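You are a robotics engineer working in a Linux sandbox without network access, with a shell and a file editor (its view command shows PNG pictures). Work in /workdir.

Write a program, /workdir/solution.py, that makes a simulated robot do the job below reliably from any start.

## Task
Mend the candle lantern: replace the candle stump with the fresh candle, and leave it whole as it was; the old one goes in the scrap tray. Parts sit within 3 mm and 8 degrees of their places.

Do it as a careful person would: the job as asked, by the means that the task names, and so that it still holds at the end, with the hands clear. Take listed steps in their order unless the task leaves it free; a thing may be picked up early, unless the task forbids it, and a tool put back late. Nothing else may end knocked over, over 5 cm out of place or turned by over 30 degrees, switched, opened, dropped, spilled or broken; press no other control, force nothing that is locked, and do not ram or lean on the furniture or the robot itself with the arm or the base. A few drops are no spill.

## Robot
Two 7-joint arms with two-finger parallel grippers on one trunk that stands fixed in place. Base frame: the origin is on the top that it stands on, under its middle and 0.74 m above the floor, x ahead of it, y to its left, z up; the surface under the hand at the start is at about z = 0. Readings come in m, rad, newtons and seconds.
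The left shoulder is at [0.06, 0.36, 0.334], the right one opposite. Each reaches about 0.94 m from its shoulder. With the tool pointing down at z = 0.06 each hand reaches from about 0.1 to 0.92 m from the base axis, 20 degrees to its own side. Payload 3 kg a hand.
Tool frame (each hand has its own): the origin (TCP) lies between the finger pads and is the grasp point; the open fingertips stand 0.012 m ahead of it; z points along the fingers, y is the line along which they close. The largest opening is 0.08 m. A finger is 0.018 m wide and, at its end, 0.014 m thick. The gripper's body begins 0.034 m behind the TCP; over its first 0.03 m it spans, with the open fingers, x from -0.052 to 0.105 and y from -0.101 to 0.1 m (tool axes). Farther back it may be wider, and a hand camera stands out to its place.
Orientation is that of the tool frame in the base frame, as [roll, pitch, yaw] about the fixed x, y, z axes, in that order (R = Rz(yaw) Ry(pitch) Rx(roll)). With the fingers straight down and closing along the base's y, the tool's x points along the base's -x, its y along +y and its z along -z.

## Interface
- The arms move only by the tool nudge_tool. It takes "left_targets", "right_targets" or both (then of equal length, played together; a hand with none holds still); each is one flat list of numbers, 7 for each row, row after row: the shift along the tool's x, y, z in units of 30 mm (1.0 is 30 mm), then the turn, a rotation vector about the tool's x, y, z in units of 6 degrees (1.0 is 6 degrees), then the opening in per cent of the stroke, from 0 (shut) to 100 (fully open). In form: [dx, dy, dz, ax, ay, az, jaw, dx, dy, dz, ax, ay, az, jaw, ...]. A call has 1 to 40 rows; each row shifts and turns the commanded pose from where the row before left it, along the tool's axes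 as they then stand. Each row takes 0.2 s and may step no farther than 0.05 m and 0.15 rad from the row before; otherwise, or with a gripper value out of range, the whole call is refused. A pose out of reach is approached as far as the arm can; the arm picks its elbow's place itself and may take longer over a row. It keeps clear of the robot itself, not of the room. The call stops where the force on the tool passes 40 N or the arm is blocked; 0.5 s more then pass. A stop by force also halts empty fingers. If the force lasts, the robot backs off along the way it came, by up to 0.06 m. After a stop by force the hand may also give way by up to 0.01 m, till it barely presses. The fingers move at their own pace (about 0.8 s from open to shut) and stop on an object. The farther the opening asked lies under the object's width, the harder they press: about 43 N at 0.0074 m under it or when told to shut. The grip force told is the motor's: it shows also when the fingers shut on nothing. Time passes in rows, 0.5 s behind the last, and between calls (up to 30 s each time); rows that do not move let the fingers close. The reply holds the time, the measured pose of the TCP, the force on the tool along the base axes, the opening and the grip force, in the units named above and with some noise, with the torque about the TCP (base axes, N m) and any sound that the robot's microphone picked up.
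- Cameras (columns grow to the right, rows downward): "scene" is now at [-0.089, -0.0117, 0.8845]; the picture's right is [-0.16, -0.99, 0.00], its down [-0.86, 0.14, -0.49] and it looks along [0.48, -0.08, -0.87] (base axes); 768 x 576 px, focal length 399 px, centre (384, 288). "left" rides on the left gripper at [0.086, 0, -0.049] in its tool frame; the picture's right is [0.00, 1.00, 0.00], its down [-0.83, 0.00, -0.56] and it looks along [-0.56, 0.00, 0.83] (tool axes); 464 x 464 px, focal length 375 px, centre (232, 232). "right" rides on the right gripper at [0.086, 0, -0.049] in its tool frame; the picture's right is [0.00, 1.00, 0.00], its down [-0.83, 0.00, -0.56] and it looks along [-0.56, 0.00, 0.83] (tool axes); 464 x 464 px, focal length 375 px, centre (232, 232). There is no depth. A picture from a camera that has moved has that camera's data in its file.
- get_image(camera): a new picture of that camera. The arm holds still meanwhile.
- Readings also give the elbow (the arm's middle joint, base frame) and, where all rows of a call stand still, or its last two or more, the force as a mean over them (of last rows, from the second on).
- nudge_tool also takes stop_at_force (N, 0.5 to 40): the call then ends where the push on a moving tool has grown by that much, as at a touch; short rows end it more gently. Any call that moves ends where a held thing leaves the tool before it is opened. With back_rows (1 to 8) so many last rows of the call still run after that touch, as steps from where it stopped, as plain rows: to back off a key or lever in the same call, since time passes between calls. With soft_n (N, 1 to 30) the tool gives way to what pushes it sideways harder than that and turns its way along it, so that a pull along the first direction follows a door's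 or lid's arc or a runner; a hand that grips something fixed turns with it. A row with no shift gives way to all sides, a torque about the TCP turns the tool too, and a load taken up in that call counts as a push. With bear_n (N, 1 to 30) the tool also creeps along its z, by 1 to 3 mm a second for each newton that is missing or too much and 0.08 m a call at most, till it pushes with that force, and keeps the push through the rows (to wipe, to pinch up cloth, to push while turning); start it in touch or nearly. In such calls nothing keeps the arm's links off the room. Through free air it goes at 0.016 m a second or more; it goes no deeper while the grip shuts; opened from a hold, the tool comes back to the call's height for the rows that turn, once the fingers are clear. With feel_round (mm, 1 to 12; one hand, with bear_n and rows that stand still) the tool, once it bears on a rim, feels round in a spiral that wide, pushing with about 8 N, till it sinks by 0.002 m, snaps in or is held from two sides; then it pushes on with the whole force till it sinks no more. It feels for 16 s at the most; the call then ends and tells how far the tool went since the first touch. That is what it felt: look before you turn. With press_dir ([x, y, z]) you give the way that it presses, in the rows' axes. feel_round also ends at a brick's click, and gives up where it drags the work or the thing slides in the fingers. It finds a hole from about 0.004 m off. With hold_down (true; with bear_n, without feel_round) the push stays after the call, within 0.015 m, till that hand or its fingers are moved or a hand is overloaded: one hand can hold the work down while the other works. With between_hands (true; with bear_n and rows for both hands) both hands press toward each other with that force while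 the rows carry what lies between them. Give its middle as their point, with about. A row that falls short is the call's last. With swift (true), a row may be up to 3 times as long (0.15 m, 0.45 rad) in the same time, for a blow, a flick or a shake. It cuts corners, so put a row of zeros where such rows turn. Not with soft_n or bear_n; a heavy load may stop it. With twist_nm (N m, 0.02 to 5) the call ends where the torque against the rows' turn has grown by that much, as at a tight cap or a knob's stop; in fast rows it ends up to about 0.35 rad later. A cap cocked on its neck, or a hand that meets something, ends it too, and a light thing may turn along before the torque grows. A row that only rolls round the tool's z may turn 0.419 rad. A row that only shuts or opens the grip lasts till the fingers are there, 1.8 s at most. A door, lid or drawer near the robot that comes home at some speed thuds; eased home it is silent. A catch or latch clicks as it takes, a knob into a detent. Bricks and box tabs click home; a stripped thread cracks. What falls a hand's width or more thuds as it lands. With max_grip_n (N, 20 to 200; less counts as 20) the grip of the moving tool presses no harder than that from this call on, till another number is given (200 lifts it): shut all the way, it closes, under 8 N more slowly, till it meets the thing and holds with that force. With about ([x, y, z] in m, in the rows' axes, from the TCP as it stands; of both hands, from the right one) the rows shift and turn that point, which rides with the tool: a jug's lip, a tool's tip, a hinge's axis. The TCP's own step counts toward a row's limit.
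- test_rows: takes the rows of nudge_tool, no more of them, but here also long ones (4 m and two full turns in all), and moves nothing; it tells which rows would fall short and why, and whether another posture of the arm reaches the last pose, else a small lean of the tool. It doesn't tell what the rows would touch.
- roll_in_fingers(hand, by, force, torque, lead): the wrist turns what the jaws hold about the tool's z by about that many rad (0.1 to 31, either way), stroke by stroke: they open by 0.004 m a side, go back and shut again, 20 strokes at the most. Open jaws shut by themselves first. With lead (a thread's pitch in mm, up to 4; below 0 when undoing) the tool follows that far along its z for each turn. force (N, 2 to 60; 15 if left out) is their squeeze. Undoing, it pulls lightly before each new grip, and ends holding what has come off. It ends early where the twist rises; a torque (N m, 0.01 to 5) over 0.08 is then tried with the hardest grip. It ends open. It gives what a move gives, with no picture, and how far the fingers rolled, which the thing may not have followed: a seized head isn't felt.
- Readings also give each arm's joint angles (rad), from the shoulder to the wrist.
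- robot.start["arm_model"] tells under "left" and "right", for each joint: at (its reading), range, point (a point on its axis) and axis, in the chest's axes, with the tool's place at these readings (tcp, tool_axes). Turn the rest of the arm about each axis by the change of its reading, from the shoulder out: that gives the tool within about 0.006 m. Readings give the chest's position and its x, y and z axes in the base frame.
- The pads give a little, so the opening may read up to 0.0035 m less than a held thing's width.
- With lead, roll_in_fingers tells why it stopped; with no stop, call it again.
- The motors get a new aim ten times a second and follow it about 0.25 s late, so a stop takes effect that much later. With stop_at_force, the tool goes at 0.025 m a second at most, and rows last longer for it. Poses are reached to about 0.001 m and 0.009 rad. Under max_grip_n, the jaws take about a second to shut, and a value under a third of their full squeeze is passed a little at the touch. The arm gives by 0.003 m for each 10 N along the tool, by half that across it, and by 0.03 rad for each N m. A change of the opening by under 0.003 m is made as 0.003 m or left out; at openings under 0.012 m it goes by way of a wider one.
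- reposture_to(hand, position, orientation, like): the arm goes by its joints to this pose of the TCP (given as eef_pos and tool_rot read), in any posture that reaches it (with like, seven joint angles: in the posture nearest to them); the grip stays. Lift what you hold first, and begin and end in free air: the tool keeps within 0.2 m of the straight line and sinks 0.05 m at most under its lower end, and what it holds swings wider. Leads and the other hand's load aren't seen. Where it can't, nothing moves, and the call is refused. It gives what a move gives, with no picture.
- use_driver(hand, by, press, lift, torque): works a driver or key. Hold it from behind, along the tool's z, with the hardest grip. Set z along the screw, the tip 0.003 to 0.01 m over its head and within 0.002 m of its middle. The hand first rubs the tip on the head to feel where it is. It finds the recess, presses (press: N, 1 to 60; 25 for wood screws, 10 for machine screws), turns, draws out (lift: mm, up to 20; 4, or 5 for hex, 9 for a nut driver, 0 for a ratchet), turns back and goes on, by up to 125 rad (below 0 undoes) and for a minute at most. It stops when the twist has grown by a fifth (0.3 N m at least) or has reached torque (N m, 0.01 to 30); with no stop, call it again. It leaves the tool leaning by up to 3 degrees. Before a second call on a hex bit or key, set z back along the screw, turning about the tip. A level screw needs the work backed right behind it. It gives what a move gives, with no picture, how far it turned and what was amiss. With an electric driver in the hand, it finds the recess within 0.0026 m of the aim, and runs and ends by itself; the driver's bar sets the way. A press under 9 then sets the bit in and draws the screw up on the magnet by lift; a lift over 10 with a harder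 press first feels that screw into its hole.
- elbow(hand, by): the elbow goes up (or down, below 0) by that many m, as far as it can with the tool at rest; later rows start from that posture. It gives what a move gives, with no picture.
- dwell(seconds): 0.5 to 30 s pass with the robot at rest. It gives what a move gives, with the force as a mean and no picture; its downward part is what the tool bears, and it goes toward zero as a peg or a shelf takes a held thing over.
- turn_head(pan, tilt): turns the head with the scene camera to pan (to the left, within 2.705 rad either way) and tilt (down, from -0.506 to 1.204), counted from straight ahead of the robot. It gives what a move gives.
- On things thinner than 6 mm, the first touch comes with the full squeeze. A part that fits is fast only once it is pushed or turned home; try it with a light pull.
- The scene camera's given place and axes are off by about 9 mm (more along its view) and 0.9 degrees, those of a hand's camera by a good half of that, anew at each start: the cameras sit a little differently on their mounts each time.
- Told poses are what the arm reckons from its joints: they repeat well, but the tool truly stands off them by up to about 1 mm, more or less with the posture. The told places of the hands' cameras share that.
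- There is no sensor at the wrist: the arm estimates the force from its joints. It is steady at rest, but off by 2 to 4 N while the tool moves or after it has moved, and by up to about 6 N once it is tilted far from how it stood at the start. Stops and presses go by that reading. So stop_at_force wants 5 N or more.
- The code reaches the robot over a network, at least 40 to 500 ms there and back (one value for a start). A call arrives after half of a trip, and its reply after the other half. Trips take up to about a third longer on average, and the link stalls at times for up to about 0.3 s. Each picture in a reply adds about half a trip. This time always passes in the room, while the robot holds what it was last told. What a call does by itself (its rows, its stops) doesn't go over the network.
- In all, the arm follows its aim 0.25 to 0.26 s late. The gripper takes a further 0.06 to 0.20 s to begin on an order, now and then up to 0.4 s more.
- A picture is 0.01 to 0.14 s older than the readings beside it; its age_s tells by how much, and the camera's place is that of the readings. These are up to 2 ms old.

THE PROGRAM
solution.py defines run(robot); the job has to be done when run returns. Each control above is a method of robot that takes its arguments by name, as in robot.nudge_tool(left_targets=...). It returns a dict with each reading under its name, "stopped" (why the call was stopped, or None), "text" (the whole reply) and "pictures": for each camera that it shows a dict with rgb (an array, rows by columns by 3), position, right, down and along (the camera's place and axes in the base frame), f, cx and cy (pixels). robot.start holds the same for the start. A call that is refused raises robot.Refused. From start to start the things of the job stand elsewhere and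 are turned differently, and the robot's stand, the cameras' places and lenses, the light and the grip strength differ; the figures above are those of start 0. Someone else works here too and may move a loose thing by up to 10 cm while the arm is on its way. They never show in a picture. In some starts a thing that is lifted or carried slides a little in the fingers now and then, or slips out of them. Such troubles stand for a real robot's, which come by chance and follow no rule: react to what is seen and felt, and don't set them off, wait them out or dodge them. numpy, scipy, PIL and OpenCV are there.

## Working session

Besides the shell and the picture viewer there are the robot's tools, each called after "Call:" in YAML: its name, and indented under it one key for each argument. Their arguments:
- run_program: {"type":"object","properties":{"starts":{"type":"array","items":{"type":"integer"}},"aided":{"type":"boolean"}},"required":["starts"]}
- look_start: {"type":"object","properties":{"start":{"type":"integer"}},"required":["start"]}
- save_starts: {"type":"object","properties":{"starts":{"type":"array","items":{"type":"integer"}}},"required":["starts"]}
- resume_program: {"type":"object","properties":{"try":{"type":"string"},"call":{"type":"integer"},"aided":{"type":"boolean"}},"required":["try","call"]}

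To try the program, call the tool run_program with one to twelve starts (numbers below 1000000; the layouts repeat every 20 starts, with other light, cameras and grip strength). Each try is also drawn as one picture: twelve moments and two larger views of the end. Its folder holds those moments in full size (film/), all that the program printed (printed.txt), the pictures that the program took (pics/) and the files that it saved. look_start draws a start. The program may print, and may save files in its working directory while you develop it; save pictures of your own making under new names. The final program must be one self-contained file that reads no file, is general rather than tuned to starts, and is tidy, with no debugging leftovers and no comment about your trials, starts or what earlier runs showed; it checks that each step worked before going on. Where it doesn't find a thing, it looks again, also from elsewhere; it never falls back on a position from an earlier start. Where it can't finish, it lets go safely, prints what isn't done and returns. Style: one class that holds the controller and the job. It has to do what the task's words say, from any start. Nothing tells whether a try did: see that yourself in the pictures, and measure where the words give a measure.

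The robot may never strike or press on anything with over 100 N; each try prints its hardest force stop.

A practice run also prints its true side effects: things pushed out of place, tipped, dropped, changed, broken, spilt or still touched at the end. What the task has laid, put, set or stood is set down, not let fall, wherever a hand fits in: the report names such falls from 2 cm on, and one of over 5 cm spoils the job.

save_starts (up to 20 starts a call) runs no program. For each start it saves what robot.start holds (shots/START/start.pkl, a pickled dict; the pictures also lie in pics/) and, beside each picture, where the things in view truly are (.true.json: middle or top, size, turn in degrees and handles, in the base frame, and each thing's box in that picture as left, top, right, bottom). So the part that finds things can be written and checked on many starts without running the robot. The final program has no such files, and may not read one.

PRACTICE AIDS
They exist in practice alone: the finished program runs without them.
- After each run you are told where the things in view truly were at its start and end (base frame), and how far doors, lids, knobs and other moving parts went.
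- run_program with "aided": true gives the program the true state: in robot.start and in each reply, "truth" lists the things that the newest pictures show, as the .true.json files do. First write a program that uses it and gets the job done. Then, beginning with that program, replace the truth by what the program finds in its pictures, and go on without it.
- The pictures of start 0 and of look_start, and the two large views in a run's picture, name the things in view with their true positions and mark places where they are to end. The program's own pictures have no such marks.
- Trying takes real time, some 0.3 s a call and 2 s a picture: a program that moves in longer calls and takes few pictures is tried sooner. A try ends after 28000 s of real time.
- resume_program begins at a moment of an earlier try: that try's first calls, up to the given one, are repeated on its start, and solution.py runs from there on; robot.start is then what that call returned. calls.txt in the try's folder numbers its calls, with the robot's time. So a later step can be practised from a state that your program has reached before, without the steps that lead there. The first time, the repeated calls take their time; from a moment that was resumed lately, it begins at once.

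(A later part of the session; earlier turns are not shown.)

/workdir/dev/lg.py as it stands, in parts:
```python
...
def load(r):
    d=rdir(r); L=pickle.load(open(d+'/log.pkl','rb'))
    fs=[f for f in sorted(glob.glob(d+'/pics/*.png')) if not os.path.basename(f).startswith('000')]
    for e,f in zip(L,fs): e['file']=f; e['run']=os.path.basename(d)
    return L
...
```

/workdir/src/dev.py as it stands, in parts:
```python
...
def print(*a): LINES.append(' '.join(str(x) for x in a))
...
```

View /workdir/runs/029_start3020/film.png

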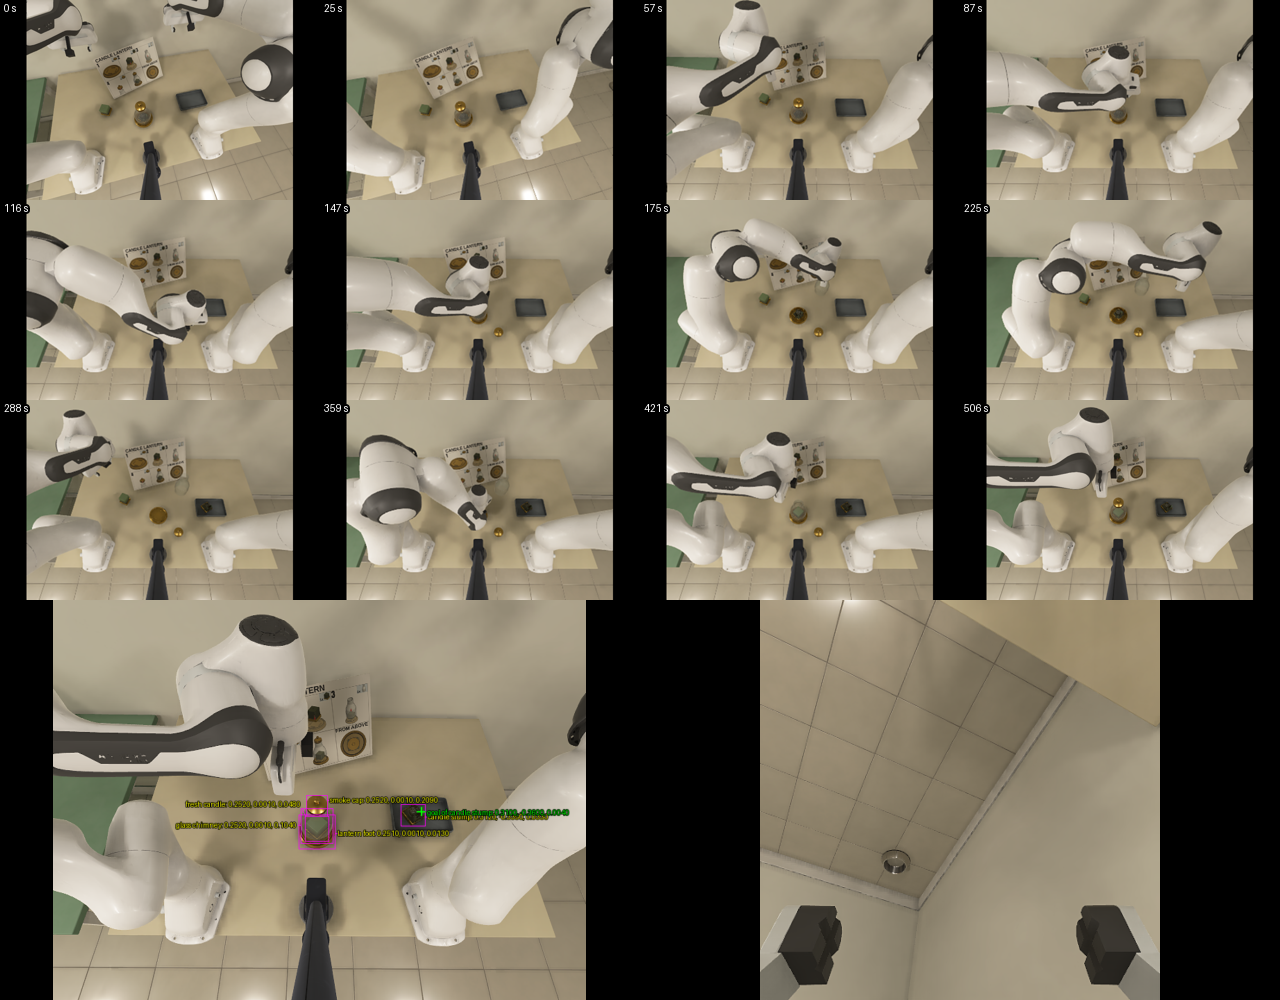

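View /workdir/runs/029_start3004/film.png

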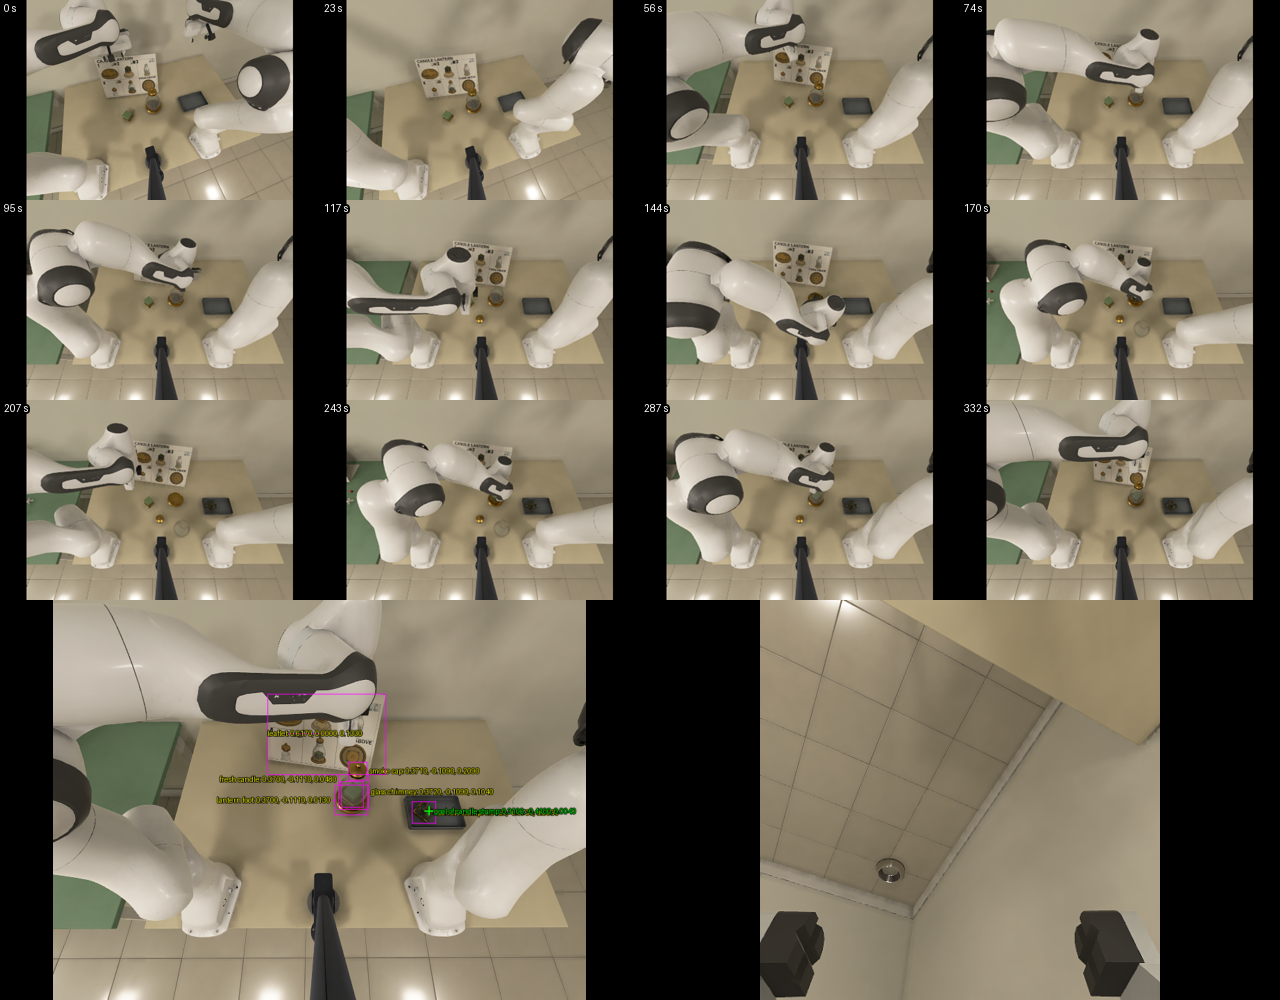

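```bash
cd /workdir && ls runs/029_start3004 runs/029_start3004/film runs/029_start3004/pics | head -80; python3 - <<'E'
import glob,pickle,numpy as np
rows=[]
for f in sorted(glob.glob('runs/02[0-7]_start*/log.pkl')):
    try: L=pickle.load(open(f,'rb'))
    except Exception as e: continue
    if not L: continue
    T={}
    for e in L: T.update(e['truth'])
    if not all(k in T for k in ('foot','cap','chimney','candle')): continue
    c={k:np.array(T[k]['centre'])*1000 for k in ('foot','cap','chimney','candle')}
    if abs(c['cap'][2]-209)>3: continue
    d=lambda a,b:np.linalg.norm((c[a]-c[b])[:2])
    rows.append((d('candle','foot'),d('chimney','foot'),d('cap','chimney'),d('cap','foot')))
r=np.array(rows); print(len(r), T['cap']); print(np.percentile(r,[50,90,100],axis=0).round(2))
E
```

```text
runs/029_start3004:
calls.txt
film
film.png
pics
printed.txt
solution.py

runs/029_start3004/film:
00_0s.png
01_23s.png
02_56s.png
03_74s.png
04_95s.png
05_117s.png
06_144s.png
07_170s.png
08_207s.png
09_243s.png
10_287s.png
11_332s.png

runs/029_start3004/pics:
000_left.json
000_left.png
000_right.json
000_right.png
000_scene.json
000_scene.png
011_scene.json
011_scene.png
020_left.json
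020_left.png
022_left.json
022_left.png
025_left.json
025_left.png
027_left.json
027_left.png
030_left.json
030_left.png
032_left.json
032_left.png
035_left.json
035_left.png
038_left.json
038_left.png
042_left.json
042_left.png
051_left.json
051_left.png
054_left.json
054_left.png
063_left.json
063_left.png
065_left.json
065_left.png
068_left.json
068_left.png
072_left.json
072_left.png
078_left.json
078_left.png
081_left.json
081_left.png
090_left.json
090_left.png
092_left.json
092_left.png
096_left.json
096_left.png
098_left.json
098_left.png
102_left.json
102_left.png
105_left.json
105_left.png
112_left.json
112_left.png
115_left.json
38 {'name': 'smoke cap', 'centre': [0.428, 0.054, 0.209], 'size': [0.058, 0.058, 0.052], 'yaw': -19.0, 'tilt': 0, 'foot_top_z': [0.183, 0.235]}
[[0.   1.   1.   1.  ]
 [1.   2.   1.12 1.59]
 [1.41 2.24 1.41 2.24]]
```

```bash
cd /workdir && python3 - <<'E'
import glob,cv2,numpy as np
fs=sorted(glob.glob('runs/029_start3020/pics/*_left.png'))
sel=fs[4:8]+fs[-8:]
ims=[cv2.imread(f) for f in sel]
for im,f in zip(ims,sel): cv2.putText(im,f.split('/')[-1],(5,20),0,0.6,(0,0,255),2)
cv2.imwrite('pics/cap3020.png',np.vstack([np.hstack(ims[i:i+4]) for i in (0,4,8)]))
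E
```

```text
(no output)
```

View /workdir/pics/cap3020.png

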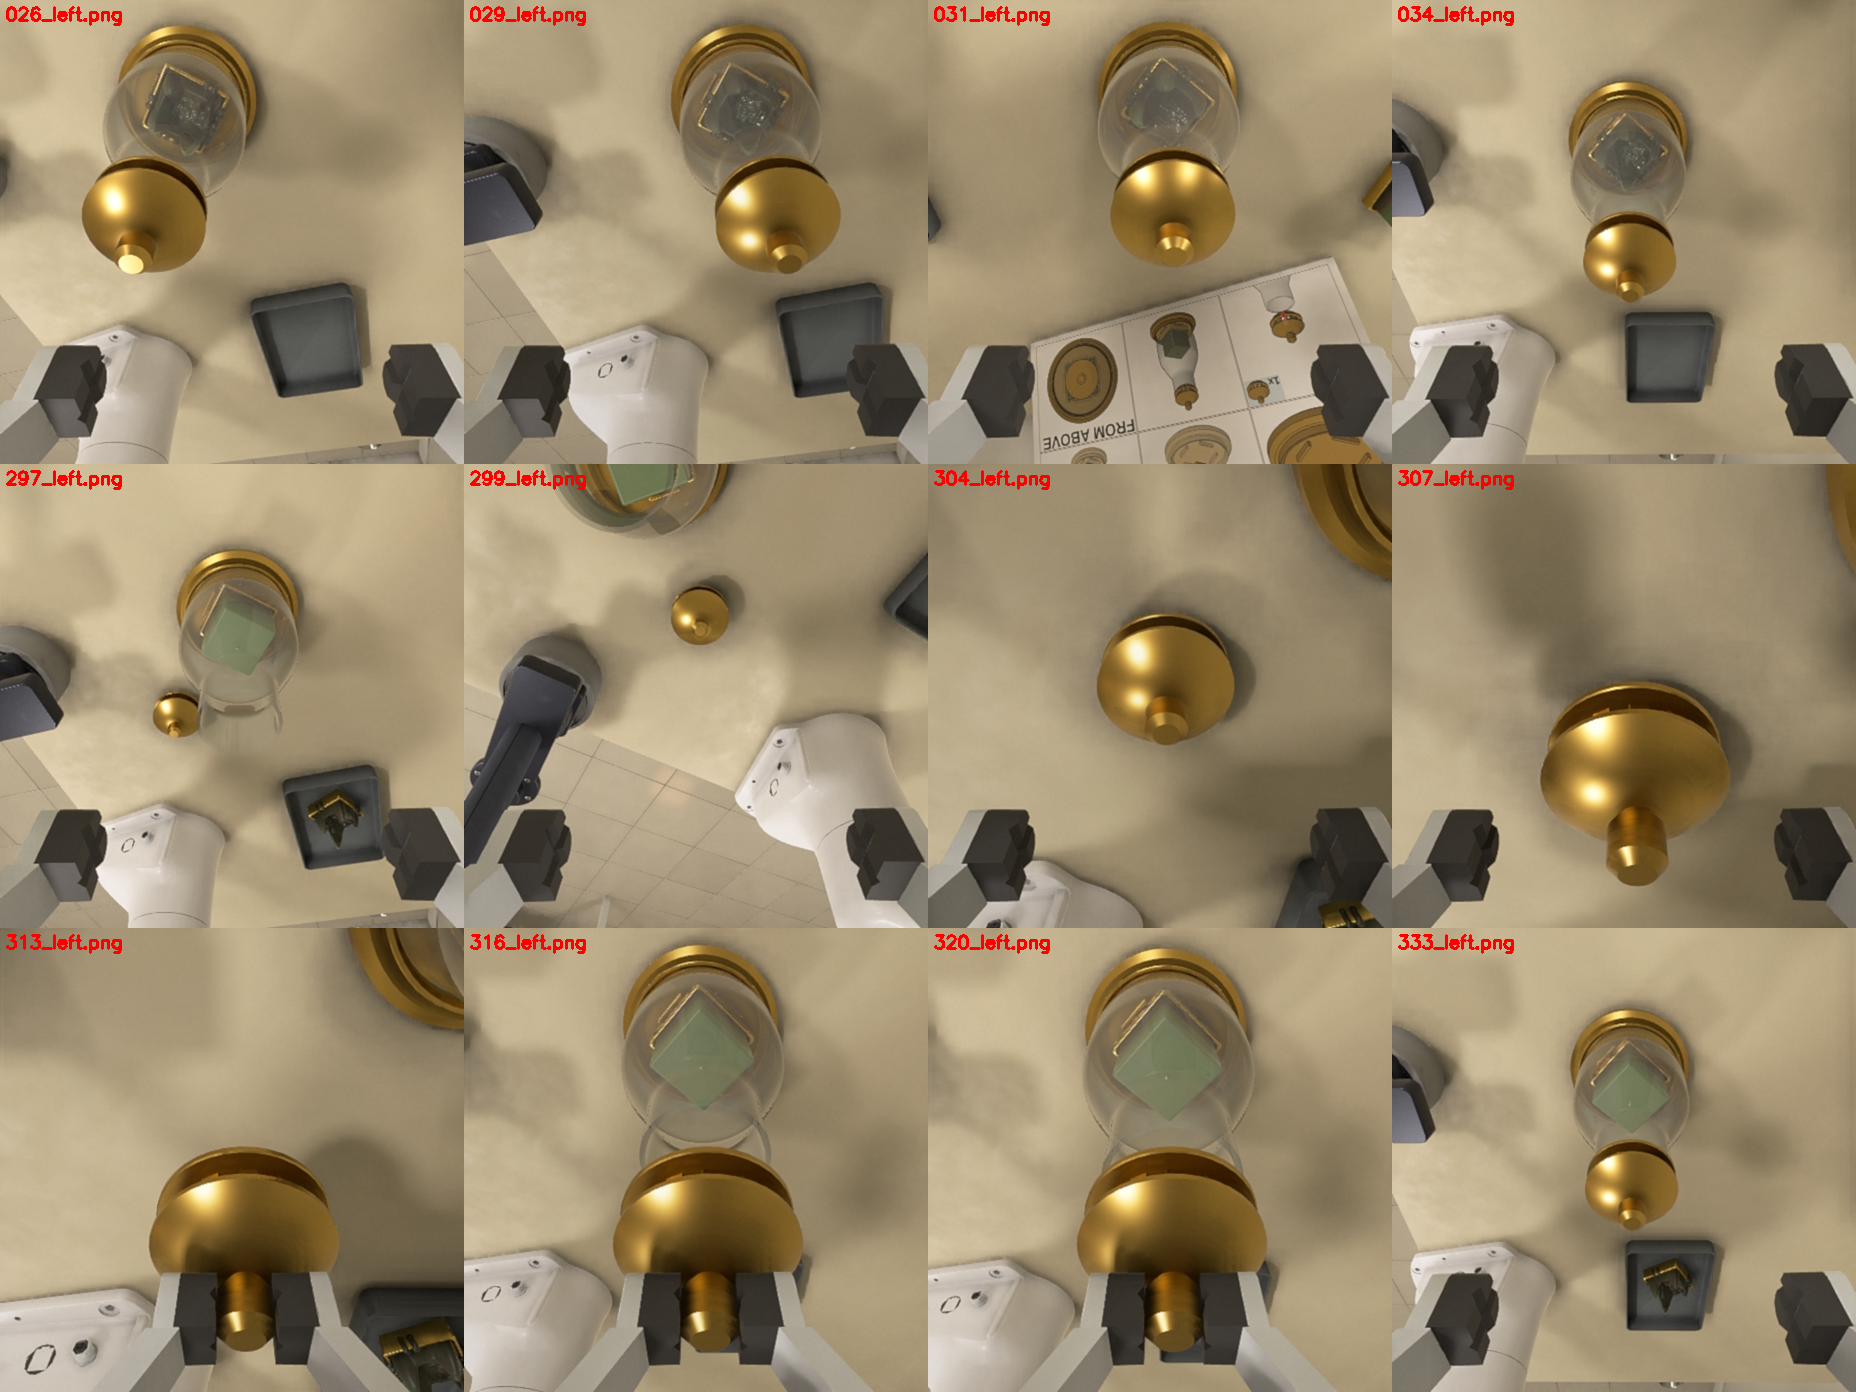

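Call:
run_program:
  starts: [2020,2015]
  aided: false

```text
start 2020: the program ran to its end; ended at 411 s after 278 calls; force stops 0; side effects: none; picture: runs/030_start2020/film.png
truly, at the start (base frame, m): lantern foot middle [0.251, 0.001, 0.013], turned -43.0 degrees; fresh candle middle [0.362, 0.24, 0.032], turned 156.0 degrees; glass chimney middle [0.251, 0.001, 0.104], turned -43.0 degrees; smoke cap middle [0.251, 0.001, 0.209], turned -43.0 degrees; candle stump middle [0.251, 0.001, 0.045], turned -43.0 degrees; scrap tray top [0.31, -0.36, 0.004], turned -90.0 degrees; leaflet middle [0.604, 0.012, 0.133], turned -72.0 degrees
truly, at the end (base frame, m): lantern foot middle [0.251, 0.001, 0.013], turned -43.0 degrees; fresh candle middle [0.251, 0.0, 0.048], turned 47.0 degrees; glass chimney middle [0.25, 0.001, 0.104], turned -42.0 degrees; smoke cap middle [0.25, 0.001, 0.209], turned -42.0 degrees; candle stump middle [0.311, -0.333, 0.033], turned -60.0 degrees; scrap tray top [0.31, -0.36, 0.004], turned -90.0 degrees
The candle doesn't sink into its seat; taking a new grip.
The lantern is whole again with the fresh candle; the stump is in the scrap tray.

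start 2015: the program ran to its end; ended at 444 s after 240 calls; force stops 0; side effects: none; picture: runs/030_start2015/film.png
truly, at the start (base frame, m): lantern foot middle [0.31, -0.167, 0.013], turned -25.0 degrees; fresh candle middle [0.109, 0.17, 0.032], turned 75.0 degrees; glass chimney middle [0.31, -0.167, 0.104], turned -25.0 degrees; smoke cap middle [0.31, -0.167, 0.209], turned -25.0 degrees; candle stump middle [0.31, -0.167, 0.045], turned -25.0 degrees; leaflet middle [0.565, -0.234, 0.133], turned -83.0 degrees; scrap tray middle [0.26, -0.41, 0.013], turned -90.0 degrees
truly, at the end (base frame, m): lantern foot middle [0.309, -0.167, 0.013], turned -25.0 degrees; fresh candle middle [0.309, -0.168, 0.048], turned 65.0 degrees; glass chimney middle [0.309, -0.168, 0.104], turned -25.0 degrees; smoke cap middle [0.309, -0.167, 0.209], turned -25.0 degrees; candle stump middle [0.261, -0.375, 0.033], turned -45.0 degrees; scrap tray top [0.26, -0.41, 0.004], turned -90.0 degrees; leaflet middle [0.565, -0.234, 0.133], turned -83.0 degrees
The lantern is whole again with the fresh candle; the stump is in the scrap tray.
```

```bash
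cd /workdir && for s in 2020; do awk '{printf "%s", ($4=="nudge_tool"?".":($4=="dwell"?"D":($4=="get_image"?"I":"r")))}' runs/030_start$s/calls.txt | fold -w 200; echo; done
```

```text
..r..rrIr...I.I.I.I.I.I.I..I..I....Ir..I.D.....rI.I..I..I....I.I.D....I.Ir.I.I..I..I....I..I.D.....I.I..I..I.....I..I..I......D.D......D.D.D.......D.D...I.D....I..I..I.....I.I..I.....D......D.........
..D....I..I..I..I....I.I..I......D....Ir.Ir...I..I.......I..I..I......D....I..
```

Call:
run_program:
  starts: [4000,4003,4007,4010,4012,4013,4014,4015,4016,4017,4018,4019]
  aided: false

```text
start 4000: the program ran to its end; ended at 519 s after 256 calls; force stops 0; side effects: none; picture: runs/031_start4000/film.png
truly, at the start (base frame, m): lantern foot middle [0.251, 0.001, 0.013], turned -43.0 degrees; fresh candle middle [0.362, 0.239, 0.032], turned 156.0 degrees; glass chimney middle [0.251, 0.001, 0.104], turned -43.0 degrees; smoke cap middle [0.251, 0.001, 0.209], turned -43.0 degrees; candle stump middle [0.251, 0.001, 0.045], turned -43.0 degrees; scrap tray top [0.31, -0.36, 0.004], turned -90.0 degrees; leaflet middle [0.604, 0.012, 0.133], turned -72.0 degrees; scrap tray middle [0.31, -0.36, 0.013], turned -90.0 degrees
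truly, at the end (base frame, m): lantern foot middle [0.251, 0.001, 0.013], turned -43.0 degrees; fresh candle middle [0.251, 0.0, 0.048], turned -133.0 degrees; glass chimney middle [0.252, 0.0, 0.104], turned -43.0 degrees; smoke cap middle [0.252, 0.0, 0.209], turned -43.0 degrees; candle stump middle [0.312, -0.334, 0.033], turned -60.0 degrees; scrap tray top [0.31, -0.36, 0.004], turned -90.0 degrees
Bringing the candle to the foot: the candle has moved by 0.066 m.
The lantern is whole again with the fresh candle; the stump is in the scrap tray.

start 4003: the program ran to its end; ended at 532 s after 243 calls; force stops 0; side effects: none; picture: runs/031_start4003/film.png
truly, at the start (base frame, m): lantern foot middle [0.211, 0.102, 0.013], turned -108.0 degrees; fresh candle middle [0.34, 0.306, 0.032], turned -11.0 degrees; glass chimney middle [0.211, 0.102, 0.104], turned -108.0 degrees; smoke cap middle [0.211, 0.102, 0.209], turned -108.0 degrees; candle stump middle [0.211, 0.102, 0.045], turned -108.0 degrees; scrap tray top [0.26, -0.26, 0.004], turned -90.0 degrees; leaflet middle [0.57, 0.099, 0.133], turned -93.0 degrees
truly, at the end (base frame, m): lantern foot middle [0.211, 0.103, 0.013], turned -108.0 degrees; fresh candle middle [0.211, 0.103, 0.048], turned 72.0 degrees; glass chimney middle [0.211, 0.102, 0.104], turned -107.0 degrees; smoke cap middle [0.211, 0.103, 0.209], turned -112.0 degrees; candle stump middle [0.261, -0.258, 0.033], turned 106.0 degrees; scrap tray top [0.26, -0.26, 0.004], turned -90.0 degrees
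The lantern is whole again with the fresh candle; the stump is in the scrap tray.

start 4007: the program ran to its end; ended at 338 s after 198 calls; force stops 0; side effects: none; picture: runs/031_start4007/film.png
truly, at the start (base frame, m): lantern foot middle [0.322, -0.012, 0.013], turned -102.0 degrees; fresh candle middle [0.345, 0.255, 0.032], turned -117.0 degrees; glass chimney middle [0.322, -0.012, 0.104], turned -102.0 degrees; smoke cap middle [0.322, -0.012, 0.209], turned -102.0 degrees; candle stump middle [0.322, -0.012, 0.045], turned -102.0 degrees; scrap tray top [0.31, -0.31, 0.004], turned -90.0 degrees; leaflet middle [0.564, 0.026, 0.133], turned -89.0 degrees
truly, at the end (base frame, m): lantern foot middle [0.322, -0.012, 0.013], turned -102.0 degrees; fresh candle middle [0.323, -0.012, 0.048], turned 169.0 degrees; glass chimney middle [0.323, -0.011, 0.104], turned -101.0 degrees; smoke cap middle [0.324, -0.01, 0.209], turned -100.0 degrees; candle stump middle [0.309, -0.308, 0.033], turned -165.0 degrees; scrap tray top [0.31, -0.31, 0.004], turned -90.0 degrees; leaflet middle [0.564, 0.026, 0.133], turned -89.0 degrees
The lantern is whole again with the fresh candle; the stump is in the scrap tray.

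start 4010: the program ran to its end; ended at 495 s after 250 calls; force stops 0; side effects: none; picture: runs/031_start4010/film.png
truly, at the start (base frame, m): lantern foot middle [0.176, -0.106, 0.013], turned -114.0 degrees; fresh candle middle [0.316, 0.174, 0.032], turned -78.0 degrees; glass chimney middle [0.176, -0.106, 0.104], turned -114.0 degrees; smoke cap middle [0.176, -0.106, 0.209], turned -114.0 degrees; candle stump middle [0.176, -0.106, 0.045], turned -114.0 degrees; leaflet middle [0.524, -0.14, 0.133], turned -109.0 degrees; scrap tray middle [0.26, -0.41, 0.013], turned -90.0 degrees
truly, at the end (base frame, m): lantern foot middle [0.177, -0.106, 0.013], turned -114.0 degrees; fresh candle middle [0.177, -0.106, 0.048], turned 66.0 degrees; glass chimney middle [0.176, -0.104, 0.104], turned -114.0 degrees; smoke cap middle [0.176, -0.104, 0.209], turned -113.0 degrees; candle stump middle [0.26, -0.374, 0.033], turned -45.0 degrees; scrap tray top [0.26, -0.41, 0.004], turned -90.0 degrees
The lantern is whole again with the fresh candle; the stump is in the scrap tray.

start 4012: the program ran to its end; ended at 405 s after 247 calls; force stops 0; side effects: none; picture: runs/031_start4012/film.png
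truly, at the start (base frame, m): lantern foot middle [0.353, -0.066, 0.013], turned -98.0 degrees; fresh candle middle [0.38, 0.349, 0.032], turned 177.0 degrees; glass chimney middle [0.353, -0.066, 0.104], turned -98.0 degrees; smoke cap middle [0.353, -0.066, 0.209], turned -98.0 degrees; candle stump middle [0.353, -0.066, 0.045], turned -98.0 degrees; scrap tray top [0.31, -0.31, 0.004], turned -90.0 degrees; leaflet middle [0.643, -0.021, 0.133], turned -95.0 degrees
truly, at the end (base frame, m): lantern foot middle [0.353, -0.066, 0.013], turned -98.0 degrees; fresh candle middle [0.352, -0.066, 0.048], turned 82.0 degrees; glass chimney middle [0.354, -0.065, 0.104], turned -98.0 degrees; smoke cap middle [0.354, -0.066, 0.209], turned -98.0 degrees; candle stump middle [0.311, -0.309, 0.033], turned -165.0 degrees; scrap tray top [0.31, -0.31, 0.004], turned -90.0 degrees; leaflet middle [0.643, -0.021, 0.133], turned -95.0 degrees
The lantern is whole again with the fresh candle; the stump is in the scrap tray.

start 4013: the program ran to its end; ended at 513 s after 238 calls; force stops 0; side effects: none; picture: runs/031_start4013/film.png
truly, at the start (base frame, m): lantern foot middle [0.308, -0.04, 0.013], turned -93.0 degrees; fresh candle middle [0.186, 0.185, 0.032], turned -143.0 degrees; glass chimney middle [0.308, -0.04, 0.104], turned -93.0 degrees; smoke cap middle [0.308, -0.04, 0.209], turned -93.0 degrees; candle stump middle [0.308, -0.04, 0.045], turned -93.0 degrees; scrap tray top [0.31, -0.36, 0.004], turned -90.0 degrees; leaflet middle [0.525, 0.082, 0.133], turned -92.0 degrees
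truly, at the end (base frame, m): lantern foot middle [0.308, -0.04, 0.013], turned -93.0 degrees; fresh candle middle [0.308, -0.041, 0.048], turned 176.0 degrees; glass chimney middle [0.307, -0.04, 0.104], turned -93.0 degrees; smoke cap middle [0.308, -0.039, 0.209], turned -92.0 degrees; candle stump middle [0.31, -0.336, 0.033], turned -149.0 degrees; scrap tray top [0.31, -0.36, 0.004], turned -90.0 degrees; leaflet middle [0.525, 0.082, 0.133], turned -92.0 degrees
The lantern is whole again with the fresh candle; the stump is in the scrap tray.

start 4014: the program ran to its end; ended at 340 s after 196 calls; force stops 0; side effects: none; picture: runs/031_start4014/film.png
truly, at the start (base frame, m): lantern foot middle [0.164, -0.001, 0.013], turned -84.0 degrees; fresh candle middle [0.364, 0.265, 0.032], turned -97.0 degrees; glass chimney middle [0.164, -0.001, 0.104], turned -84.0 degrees; smoke cap middle [0.164, -0.001, 0.209], turned -84.0 degrees; candle stump middle [0.164, -0.001, 0.045], turned -84.0 degrees; scrap tray top [0.31, -0.31, 0.004], turned -90.0 degrees; leaflet middle [0.572, 0.017, 0.133], turned -108.0 degrees
truly, at the end (base frame, m): lantern foot middle [0.164, -0.001, 0.013], turned -84.0 degrees; fresh candle middle [0.165, -0.001, 0.048], turned -174.0 degrees; glass chimney middle [0.165, -0.001, 0.104], turned -84.0 degrees; smoke cap middle [0.165, -0.002, 0.209], turned -84.0 degrees; candle stump middle [0.311, -0.31, 0.033], turned -76.0 degrees; scrap tray top [0.31, -0.31, 0.004], turned -90.0 degrees
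The lantern is whole again with the fresh candle; the stump is in the scrap tray.

start 4015: the program ran to its end; ended at 450 s after 246 calls; force stops 0; side effects: none; picture: runs/031_start4015/film.png
truly, at the start (base frame, m): lantern foot middle [0.31, -0.167, 0.013], turned -25.0 degrees; fresh candle middle [0.109, 0.17, 0.032], turned 75.0 degrees; glass chimney middle [0.31, -0.167, 0.104], turned -25.0 degrees; smoke cap middle [0.31, -0.167, 0.209], turned -25.0 degrees; candle stump middle [0.31, -0.167, 0.045], turned -25.0 degrees; scrap tray middle [0.26, -0.41, 0.013], turned -90.0 degrees; leaflet middle [0.565, -0.234, 0.133], turned -83.0 degrees
truly, at the end (base frame, m): lantern foot middle [0.309, -0.167, 0.013], turned -25.0 degrees; fresh candle middle [0.309, -0.168, 0.048], turned 66.0 degrees; glass chimney middle [0.31, -0.168, 0.104], turned -25.0 degrees; smoke cap middle [0.31, -0.167, 0.209], turned -25.0 degrees; candle stump middle [0.261, -0.374, 0.033], turned -45.0 degrees; scrap tray top [0.26, -0.41, 0.004], turned -90.0 degrees; leaflet middle [0.565, -0.234, 0.133], turned -83.0 degrees
Bringing the chimney to the foot: the chimney has moved by 0.071 m.
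The lantern is whole again with the fresh candle; the stump is in the scrap tray.

start 4016: the program ran to its end; ended at 627 s after 323 calls; force stops 0; side effects: none; picture: runs/031_start4016/film.png
truly, at the start (base frame, m): lantern foot middle [0.253, 0.132, 0.013], turned -114.0 degrees; fresh candle middle [0.332, 0.28, 0.032], turned 78.0 degrees; glass chimney middle [0.253, 0.132, 0.104], turned -114.0 degrees; smoke cap middle [0.253, 0.132, 0.209], turned -114.0 degrees; candle stump middle [0.253, 0.132, 0.045], turned -114.0 degrees; scrap tray top [0.31, -0.26, 0.004], turned -90.0 degrees; leaflet middle [0.613, 0.162, 0.133], turned -81.0 degrees
truly, at the end (base frame, m): lantern foot middle [0.253, 0.132, 0.013], turned -114.0 degrees; fresh candle middle [0.253, 0.131, 0.048], turned 156.0 degrees; glass chimney middle [0.254, 0.132, 0.104], turned -113.0 degrees; smoke cap middle [0.254, 0.132, 0.209], turned -113.0 degrees; candle stump middle [0.312, -0.259, 0.033], turned -165.0 degrees; scrap tray top [0.31, -0.26, 0.004], turned -90.0 degrees
Bringing the cap to the foot: the cap slipped out of the fingers.
The lantern is whole again with the fresh candle; the stump is in the scrap tray.

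start 4017: the program ran to its end; ended at 842 s after 303 calls; force stops 0; side effects: none; picture: runs/031_start4017/film.png
truly, at the start (base frame, m): lantern foot middle [0.326, 0.063, 0.013], turned -32.0 degrees; fresh candle middle [0.45, 0.389, 0.032], turned -110.0 degrees; glass chimney middle [0.326, 0.063, 0.104], turned -32.0 degrees; smoke cap middle [0.326, 0.063, 0.209], turned -32.0 degrees; candle stump middle [0.326, 0.063, 0.045], turned -32.0 degrees; scrap tray top [0.31, -0.26, 0.004], turned -90.0 degrees; leaflet middle [0.575, -0.07, 0.133], turned -103.0 degrees
truly, at the end (base frame, m): lantern foot middle [0.326, 0.063, 0.013], turned -32.0 degrees; fresh candle middle [0.45, 0.389, 0.032], turned -110.0 degrees; glass chimney middle [0.326, 0.063, 0.104], turned -32.0 degrees; smoke cap middle [0.326, 0.063, 0.209], turned -32.0 degrees; candle stump middle [0.326, 0.063, 0.045], turned -32.0 degrees; scrap tray top [0.31, -0.26, 0.004], turned -90.0 degrees
Bringing the cap to the table: the views of the foot don't agree.
Bringing the cap to the table: the views of the foot don't agree.
Bringing the cap to the table: the views of the foot don't agree.
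Bringing the cap to the table: the views of the foot don't agree.
Bringing the cap to the table: the views of the foot don't agree.
Bringing the cap to the table: the views of the foot don't agree.
Bringing the cap to the table: the views of the foot don't agree.
Bringing the cap to the table: the views of the foot don't agree.
Bringing the cap to the table: the views of the foot don't agree.
Bringing the cap to the table: the views of the foot don't agree.
Bringing the cap to the table: the views of the foot don't agree.
Bringing the cap to the table: the views of the foot don't agree.
Bringing the cap to the table: the views of the foot don't agree.
Bringing the cap to the table: the views of the foot don't agree.
Stopped: couldn't bring the cap to the table.
Not done: the cap to the table, the chimney to the table, the stump to the tray, the candle to the foot, the chimney to the foot, the cap to the foot.

start 4018: the program ran to its end; ended at 427 s after 239 calls; force stops 0; side effects: none; picture: runs/031_start4018/film.png
truly, at the start (base frame, m): lantern foot middle [0.223, 0.27, 0.013], turned -109.0 degrees; fresh candle middle [0.273, 0.013, 0.032], turned 144.0 degrees; glass chimney middle [0.223, 0.27, 0.104], turned -109.0 degrees; smoke cap middle [0.223, 0.27, 0.209], turned -109.0 degrees; candle stump middle [0.223, 0.27, 0.045], turned -109.0 degrees; scrap tray top [0.31, -0.21, 0.004], turned -90.0 degrees; leaflet middle [0.602, 0.075, 0.133], turned -71.0 degrees
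truly, at the end (base frame, m): lantern foot middle [0.223, 0.27, 0.013], turned -109.0 degrees; fresh candle middle [0.223, 0.27, 0.048], turned 161.0 degrees; glass chimney middle [0.224, 0.27, 0.104], turned -108.0 degrees; smoke cap middle [0.223, 0.269, 0.209], turned -117.0 degrees; candle stump middle [0.314, -0.177, 0.033], turned 134.0 degrees; scrap tray top [0.31, -0.21, 0.004], turned -90.0 degrees
Bringing the cap to the table: the views of the candle don't agree.
Bringing the cap to the foot: the cap slipped out of the fingers.
The lantern is whole again with the fresh candle; the stump is in the scrap tray.

start 4019: the program ran to its end; ended at 1000 s after 469 calls; force stops 0; side effects: none; picture: runs/031_start4019/film.png
truly, at the start (base frame, m): lantern foot middle [0.309, 0.109, 0.013], turned -42.0 degrees; fresh candle middle [0.336, 0.259, 0.032], turned -58.0 degrees; glass chimney middle [0.309, 0.109, 0.104], turned -42.0 degrees; smoke cap middle [0.309, 0.109, 0.209], turned -42.0 degrees; candle stump middle [0.309, 0.109, 0.045], turned -42.0 degrees; scrap tray top [0.26, -0.26, 0.004], turned -90.0 degrees; leaflet middle [0.58, 0.061, 0.133], turned -95.0 degrees
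truly, at the end (base frame, m): lantern foot middle [0.309, 0.109, 0.013], turned -42.0 degrees; fresh candle middle [0.309, 0.109, 0.048], turned -42.0 degrees; glass chimney middle [0.473, -0.29, 0.088], turned -43.0 degrees; smoke cap middle [0.216, 0.19, 0.021], turned -106.0 degrees; candle stump middle [0.26, -0.258, 0.033], turned -165.0 degrees; scrap tray top [0.26, -0.26, 0.004], turned -90.0 degrees
Bringing the chimney to the foot: the chimney slipped out of the fingers.
Bringing the cap to the foot: the cap slipped out of the fingers.
Bringing the cap to the foot: the cap slipped out of the fingers.
Bringing the cap to the table: lost sight of the cap.
Bringing the cap to the table: lost sight of the cap.
Bringing the cap to the table: the fingers closed to 0.0243 m, not on the cap.
Bringing the cap to the table: the cap isn't where it was.
Bringing the cap to the table: the cap isn't where it was.
Bringing the cap to the table: lost sight of the cap.
Bringing the cap to the table: lost sight of the cap.
Bringing the cap to the table: lost sight of the cap.
Bringing the cap to the table: the cap isn't where it was.
Bringing the cap to the table: lost sight of the cap.
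Bringing the cap to the table: lost sight of the cap.
Bringing the cap to the table: lost sight of the cap.
Bringing the cap to the table: the cap isn't where it was.
Bringing the cap to the table: lost sight of the cap.
Stopped: couldn't bring the cap to the table.
Not done: the cap to the table, the chimney to the foot, the cap to the foot.
```

```bash
cd /workdir && cp solution.py final_v3.py && cat > dev/mont.py <<'E'
import sys,glob,cv2,numpy as np
run,a,b,cols,size=sys.argv[1],int(sys.argv[2]),int(sys.argv[3]),int(sys.argv[4]),int(sys.argv[5])
fs=sorted(glob.glob(f'/workdir/runs/{run}/pics/*.png'),key=lambda f:int(f.split('/')[-1].split('_')[0]))
sel=fs[a:b if b else None]
ims=[]
for f in sel:
    im=cv2.imread(f); im=cv2.resize(im,(size,size),interpolation=cv2.INTER_AREA) if im.shape[0]!=size or im.shape[1]!=size else im
    cv2.putText(im,f.split('/')[-1][:-4],(5,20),0,0.6,(0,0,255),2); ims.append(im)
while len(ims)%cols: ims.append(np.zeros_like(ims[0]))
cv2.imwrite('/workdir/pics/mont.png',np.vstack([np.hstack(ims[i:i+cols]) for i in range(0,len(ims),cols)]))
print(len(fs),[f.split('/')[-1][:-4] for f in sel])
E
python3 dev/mont.py 031_start4017 3 11 4 400; ls dev; cat dev/rival.py | head -40
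```

```text
102 ['011_scene', '017_left', '019_left', '022_left', '024_left', '027_left', '029_left', '037_scene']
ba.py
base.py
cal.py
cal0.npy
ch.py
chain.py
ds.py
e1.py
e2.py
e3.py
ev.sh
evc.sh
evn.sh
fall.py
fall2.py
fall3.py
falls.pkl
foot.py
geo.py
held.py
hough.py
ins.py
kin.py
lg.py
mnt.py
mont.py
mounts.pkl
mounts_new.pkl
mounts_truth.pkl
ov.py
park.py
plan.py
plt.py
prof.py
prof2.py
pv.py
refind.py
refind_show.py
refit.py
rel.py
rival.py
route.py
seatchk.py
shape.py
sl.py
stg.py
stump.py
sub.py
surv.py
worst.py
yaw.py
import sys; sys.path.insert(0,'/workdir/dev')
from lg import *
import re
# spots in which a rival won by more than 1 cm, with the counts
for d in sorted(sum([glob.glob(f'/workdir/runs/{r}_start*') for r in sys.argv[1:]],[])):
    L=load(d); T=open(d+'/dev.txt').read()
    for q in re.finditer(r'\[(\d+)\] \[.*?\] spot (\w+) True \[([\d., ]+)\] err \[(.*?)\]',T):
        sh=[float(x) for x in q[3].split(',')]
        if len(sh)<2 or max(sh[1:])<=sh[0]+0.08: continue
        i=[k for k,e in enumerate(L) if e['n']==int(q[1])][0]; e=L[i]; name=q[2]
        if i+1>=len(L) or e['where'][0]=='calibrate' or L[i+1]['held']==name: continue
        m,v=restore(e); m.handled={name}&{'cap','chimney','stump','candle'}
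        t=m.unhidden(v,name); p,s=m.fit(v,t,name,m.at[name],m.standing(name)); r=L[i+1]['at'][name]
        print(d[-7:],q[1],name,sh[0],max(sh[1:]),[len(m.edges(v,t,name,g,1)[0][1]) for g in (p,r)],'jump',round(1000*np.linalg.norm((p-r)[:2,3])),'err',round(np.linalg.norm(np.array(q[4].split(),float)[:2])))
```

View /workdir/pics/mont.png

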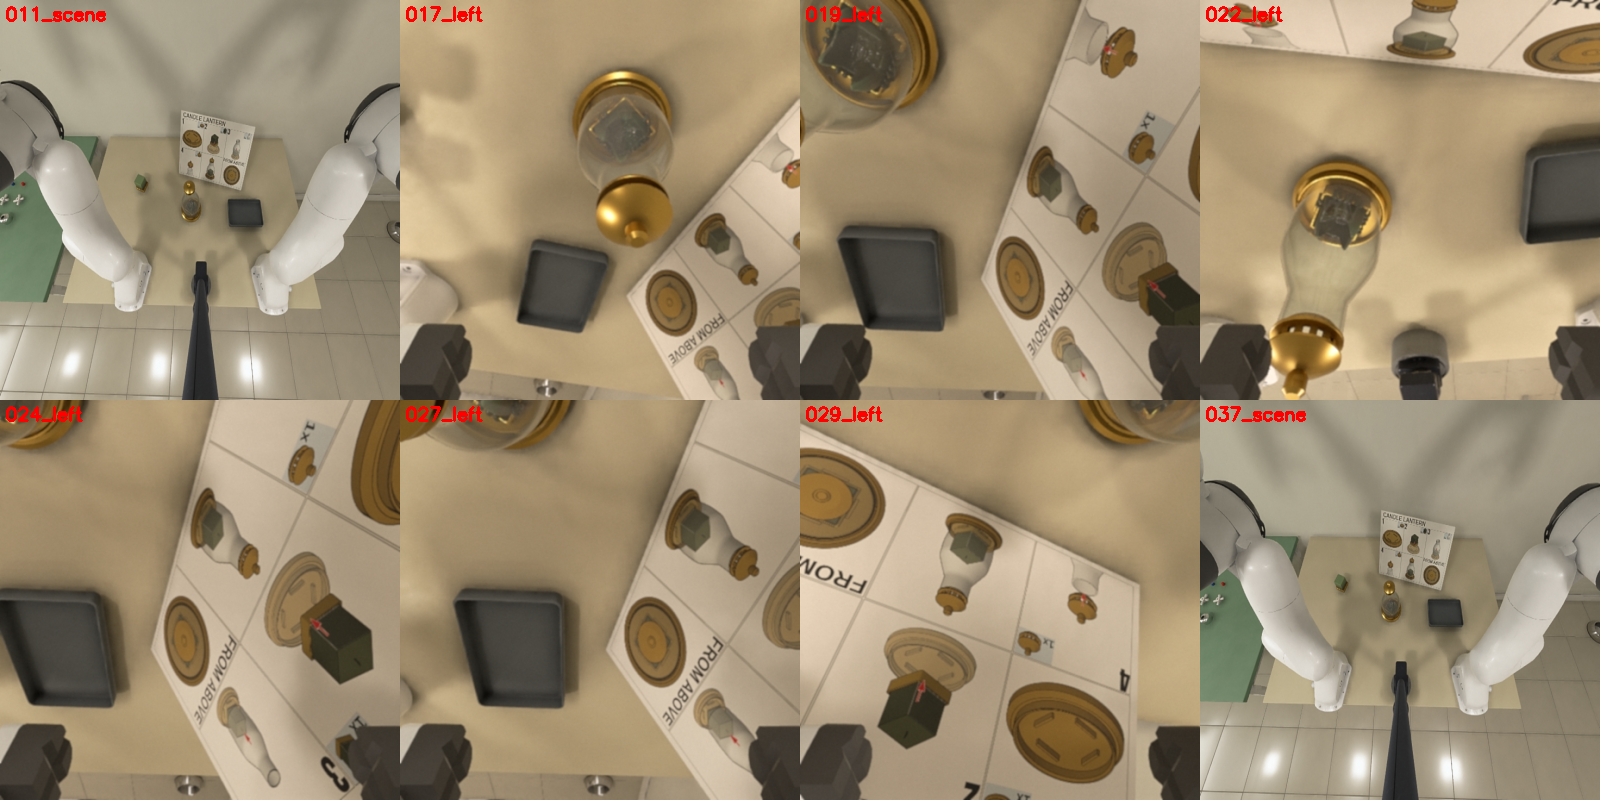

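```bash
cd /workdir && cat dev/lg.py; cat runs/031_start4017/pics/017_left.json; cat dev/pv.py | head -30; cat dev/base.py | head -30
```

```text
import sys,glob,pickle,cv2,numpy as np,os
sys.path.insert(0,'/workdir/dev')
from mont import mont
exec(open('/workdir/src/_core.py').read())
np.set_printoptions(precision=2, suppress=True, linewidth=200)
NM = {'foot': 'lantern foot', 'candle': 'fresh candle', 'tray': 'scrap tray', 'leaflet': 'leaflet', 'cap': 'smoke cap', 'chimney': 'glass chimney', 'stump': 'candle stump'}
HH = {'foot': .0125, 'candle': .032, 'leaflet': .133, 'cap': .026, 'chimney': .0875, 'stump': .029, 'tray': .004}
def rdir(r): return r if os.path.isdir(str(r)) else glob.glob(f'/workdir/runs/{int(r):03d}_*')[0]
def load(r):
    d=rdir(r); L=pickle.load(open(d+'/log.pkl','rb'))
    fs=[f for f in sorted(glob.glob(d+'/pics/*.png')) if not os.path.basename(f).startswith('000')]
    for e,f in zip(L,fs): e['file']=f; e['run']=os.path.basename(d)
    return L
def rgb(e): return cv2.imread(e['file'])[...,::-1].copy()
class R: pass
_m=None
def restore(e):
    global _m
    if _m is None:
        r=R(); r.start=e['reading']; _m=LanternMender(r)
    m=_m; m.reading=e['reading']; m.at=dict(e['at']); m.on=dict(e['on']); m.held=e['held']; m.grasp=e['grasp'].copy(); m.mount=dict(e['mount']); m.hand=e['hand']
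    p=dict(e['pic']); p['rgb']=rgb(e)
    return m,m.develop(e['cam'],p)
def draw(im,m,v,name,pose,col=(255,0,0)):
    pts,n,c=m.outline(v,name,pose,4)
    for u in m.project(v,apply(pose,pts)):
        if (u>=0).all() and u[0]<im.shape[1]-1 and u[1]<im.shape[0]-1: im[int(u[1]+.5),int(u[0]+.5)]=col
if __name__=='__main__':
    L=load(sys.argv[1]); a=int(sys.argv[2]) if len(sys.argv)>2 else 0; b=int(sys.argv[3]) if len(sys.argv)>3 else 9999
    L=[e for e in L if a<=e['n']<=b and (e['cam']!='scene' or a==b)]
    k=0.75 if len(L)>8 else 1
    mont([cv2.resize(rgb(e),None,fx=k,fy=k,interpolation=cv2.INTER_AREA) for e in L],min(len(L),5 if k<1 else 4),'/tmp/m.png',[f"{e['n']} {e['where'][0]}" for e in L])
{"position": [0.2664, 0.2036, 0.4099], "right": [0.9657, 0.2597, -0.0018], "down": [0.2158, -0.7987, 0.5616], "along": [0.1445, -0.5427, -0.8273], "f": 375.4, "cx": 232.0, "cy": 232.0, "age_s": 0.114}# python3 dev/pv.py RUN n n n : pictures with the beliefs before (blue) and after (red) the picture
import sys; sys.path.insert(0,'/workdir/dev')
from lg import *
L=load(sys.argv[1]); ims=[]; lab=[]; k=float(os.environ.get('K',1))
for a in sys.argv[2:]:
    i=int(np.argmin([abs(e['n']-int(a)) for e in L])); e=L[i]; nxt=L[min(i+1,len(L)-1)]
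    m,v=restore(e); im=cv2.resize(rgb(e),None,fx=k,fy=k,interpolation=cv2.INTER_CUBIC)
    for name in e['at']:
        if name=='leaflet': continue
        for src,col in ((e,(0,80,255)),(nxt,(255,0,0))):
            p=src['at'][name] if name!=nxt['held'] else m.pose()@nxt['grasp']
            if name==e['held'] and name!=nxt['held']: p=e['at'][name]
            if ((p[:3,3]-v['pose'][:3,3])@v['pose'][:3,2])<0.02: continue
            try: pts,nn,c=m.outline(v,name,p,8)
            except Exception: continue
            for u in ((m.project(v,apply(p,pts))+.5)*k-.5).clip(-999,9999): cv2.circle(im,(int(u[0]*16+.5),int(u[1]*16+.5)),12,col,-1,cv2.LINE_AA,4)
    ims.append(im); lab.append(f"{e['n']} {e['where'][0]}")
mont(ims,min(len(ims),3),'/tmp/m.png',lab)
import numpy as np, pickle, time
from scipy.spatial.transform import Rotation as Rot
np.set_printoptions(precision=4, suppress=True, linewidth=200)

def down(yaw):
    return Rot.from_euler('z', yaw).as_matrix() @ np.diag([-1., 1., -1.])

class Ctl:
    def __init__(s, robot):
        s.r = robot; s.last = robot.start; s.jaw = {'left': 100., 'right': 100.}
        s.truth = {}; s.log = []; s.upd(robot.start)
    def upd(s, rep, tag=''):
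        if 'left_eef_pos' in rep: s.last = rep
        t = rep.get('truth')
        if t:
            for x in (t['things'] if isinstance(t, dict) and 'things' in t else t):
                if isinstance(x, dict) and ('centre' in x): s.truth[x['name']] = x
                elif isinstance(x, dict): s.truth[x['name']+' top'] = x
        return rep
    def pose(s, h):
        return np.array(s.last[h+'_eef_pos']), Rot.from_euler('xyz', s.last[h+'_tool_rot']).as_matrix()
    def rows(s, h, p1, R1, step=0.04, astep=0.13, p0=None, R0=None):
        if p0 is None: p0, R0 = s.pose(h)
        p1 = np.array(p1, float)
        rv = Rot.from_matrix(R0.T @ R1).as_rotvec()
        n = max(1, int(np.ceil(max(np.linalg.norm(p1-p0)/step, np.linalg.norm(rv)/astep))))
        out = []
        for i in range(n):
            Ri = R0 @ Rot.from_rotvec(rv*i/n).as_matrix()
            out.append(list(Ri.T @ (p1-p0)/n/0.03) + list(rv/n/np.radians(6)) + [s.jaw[h]])
```

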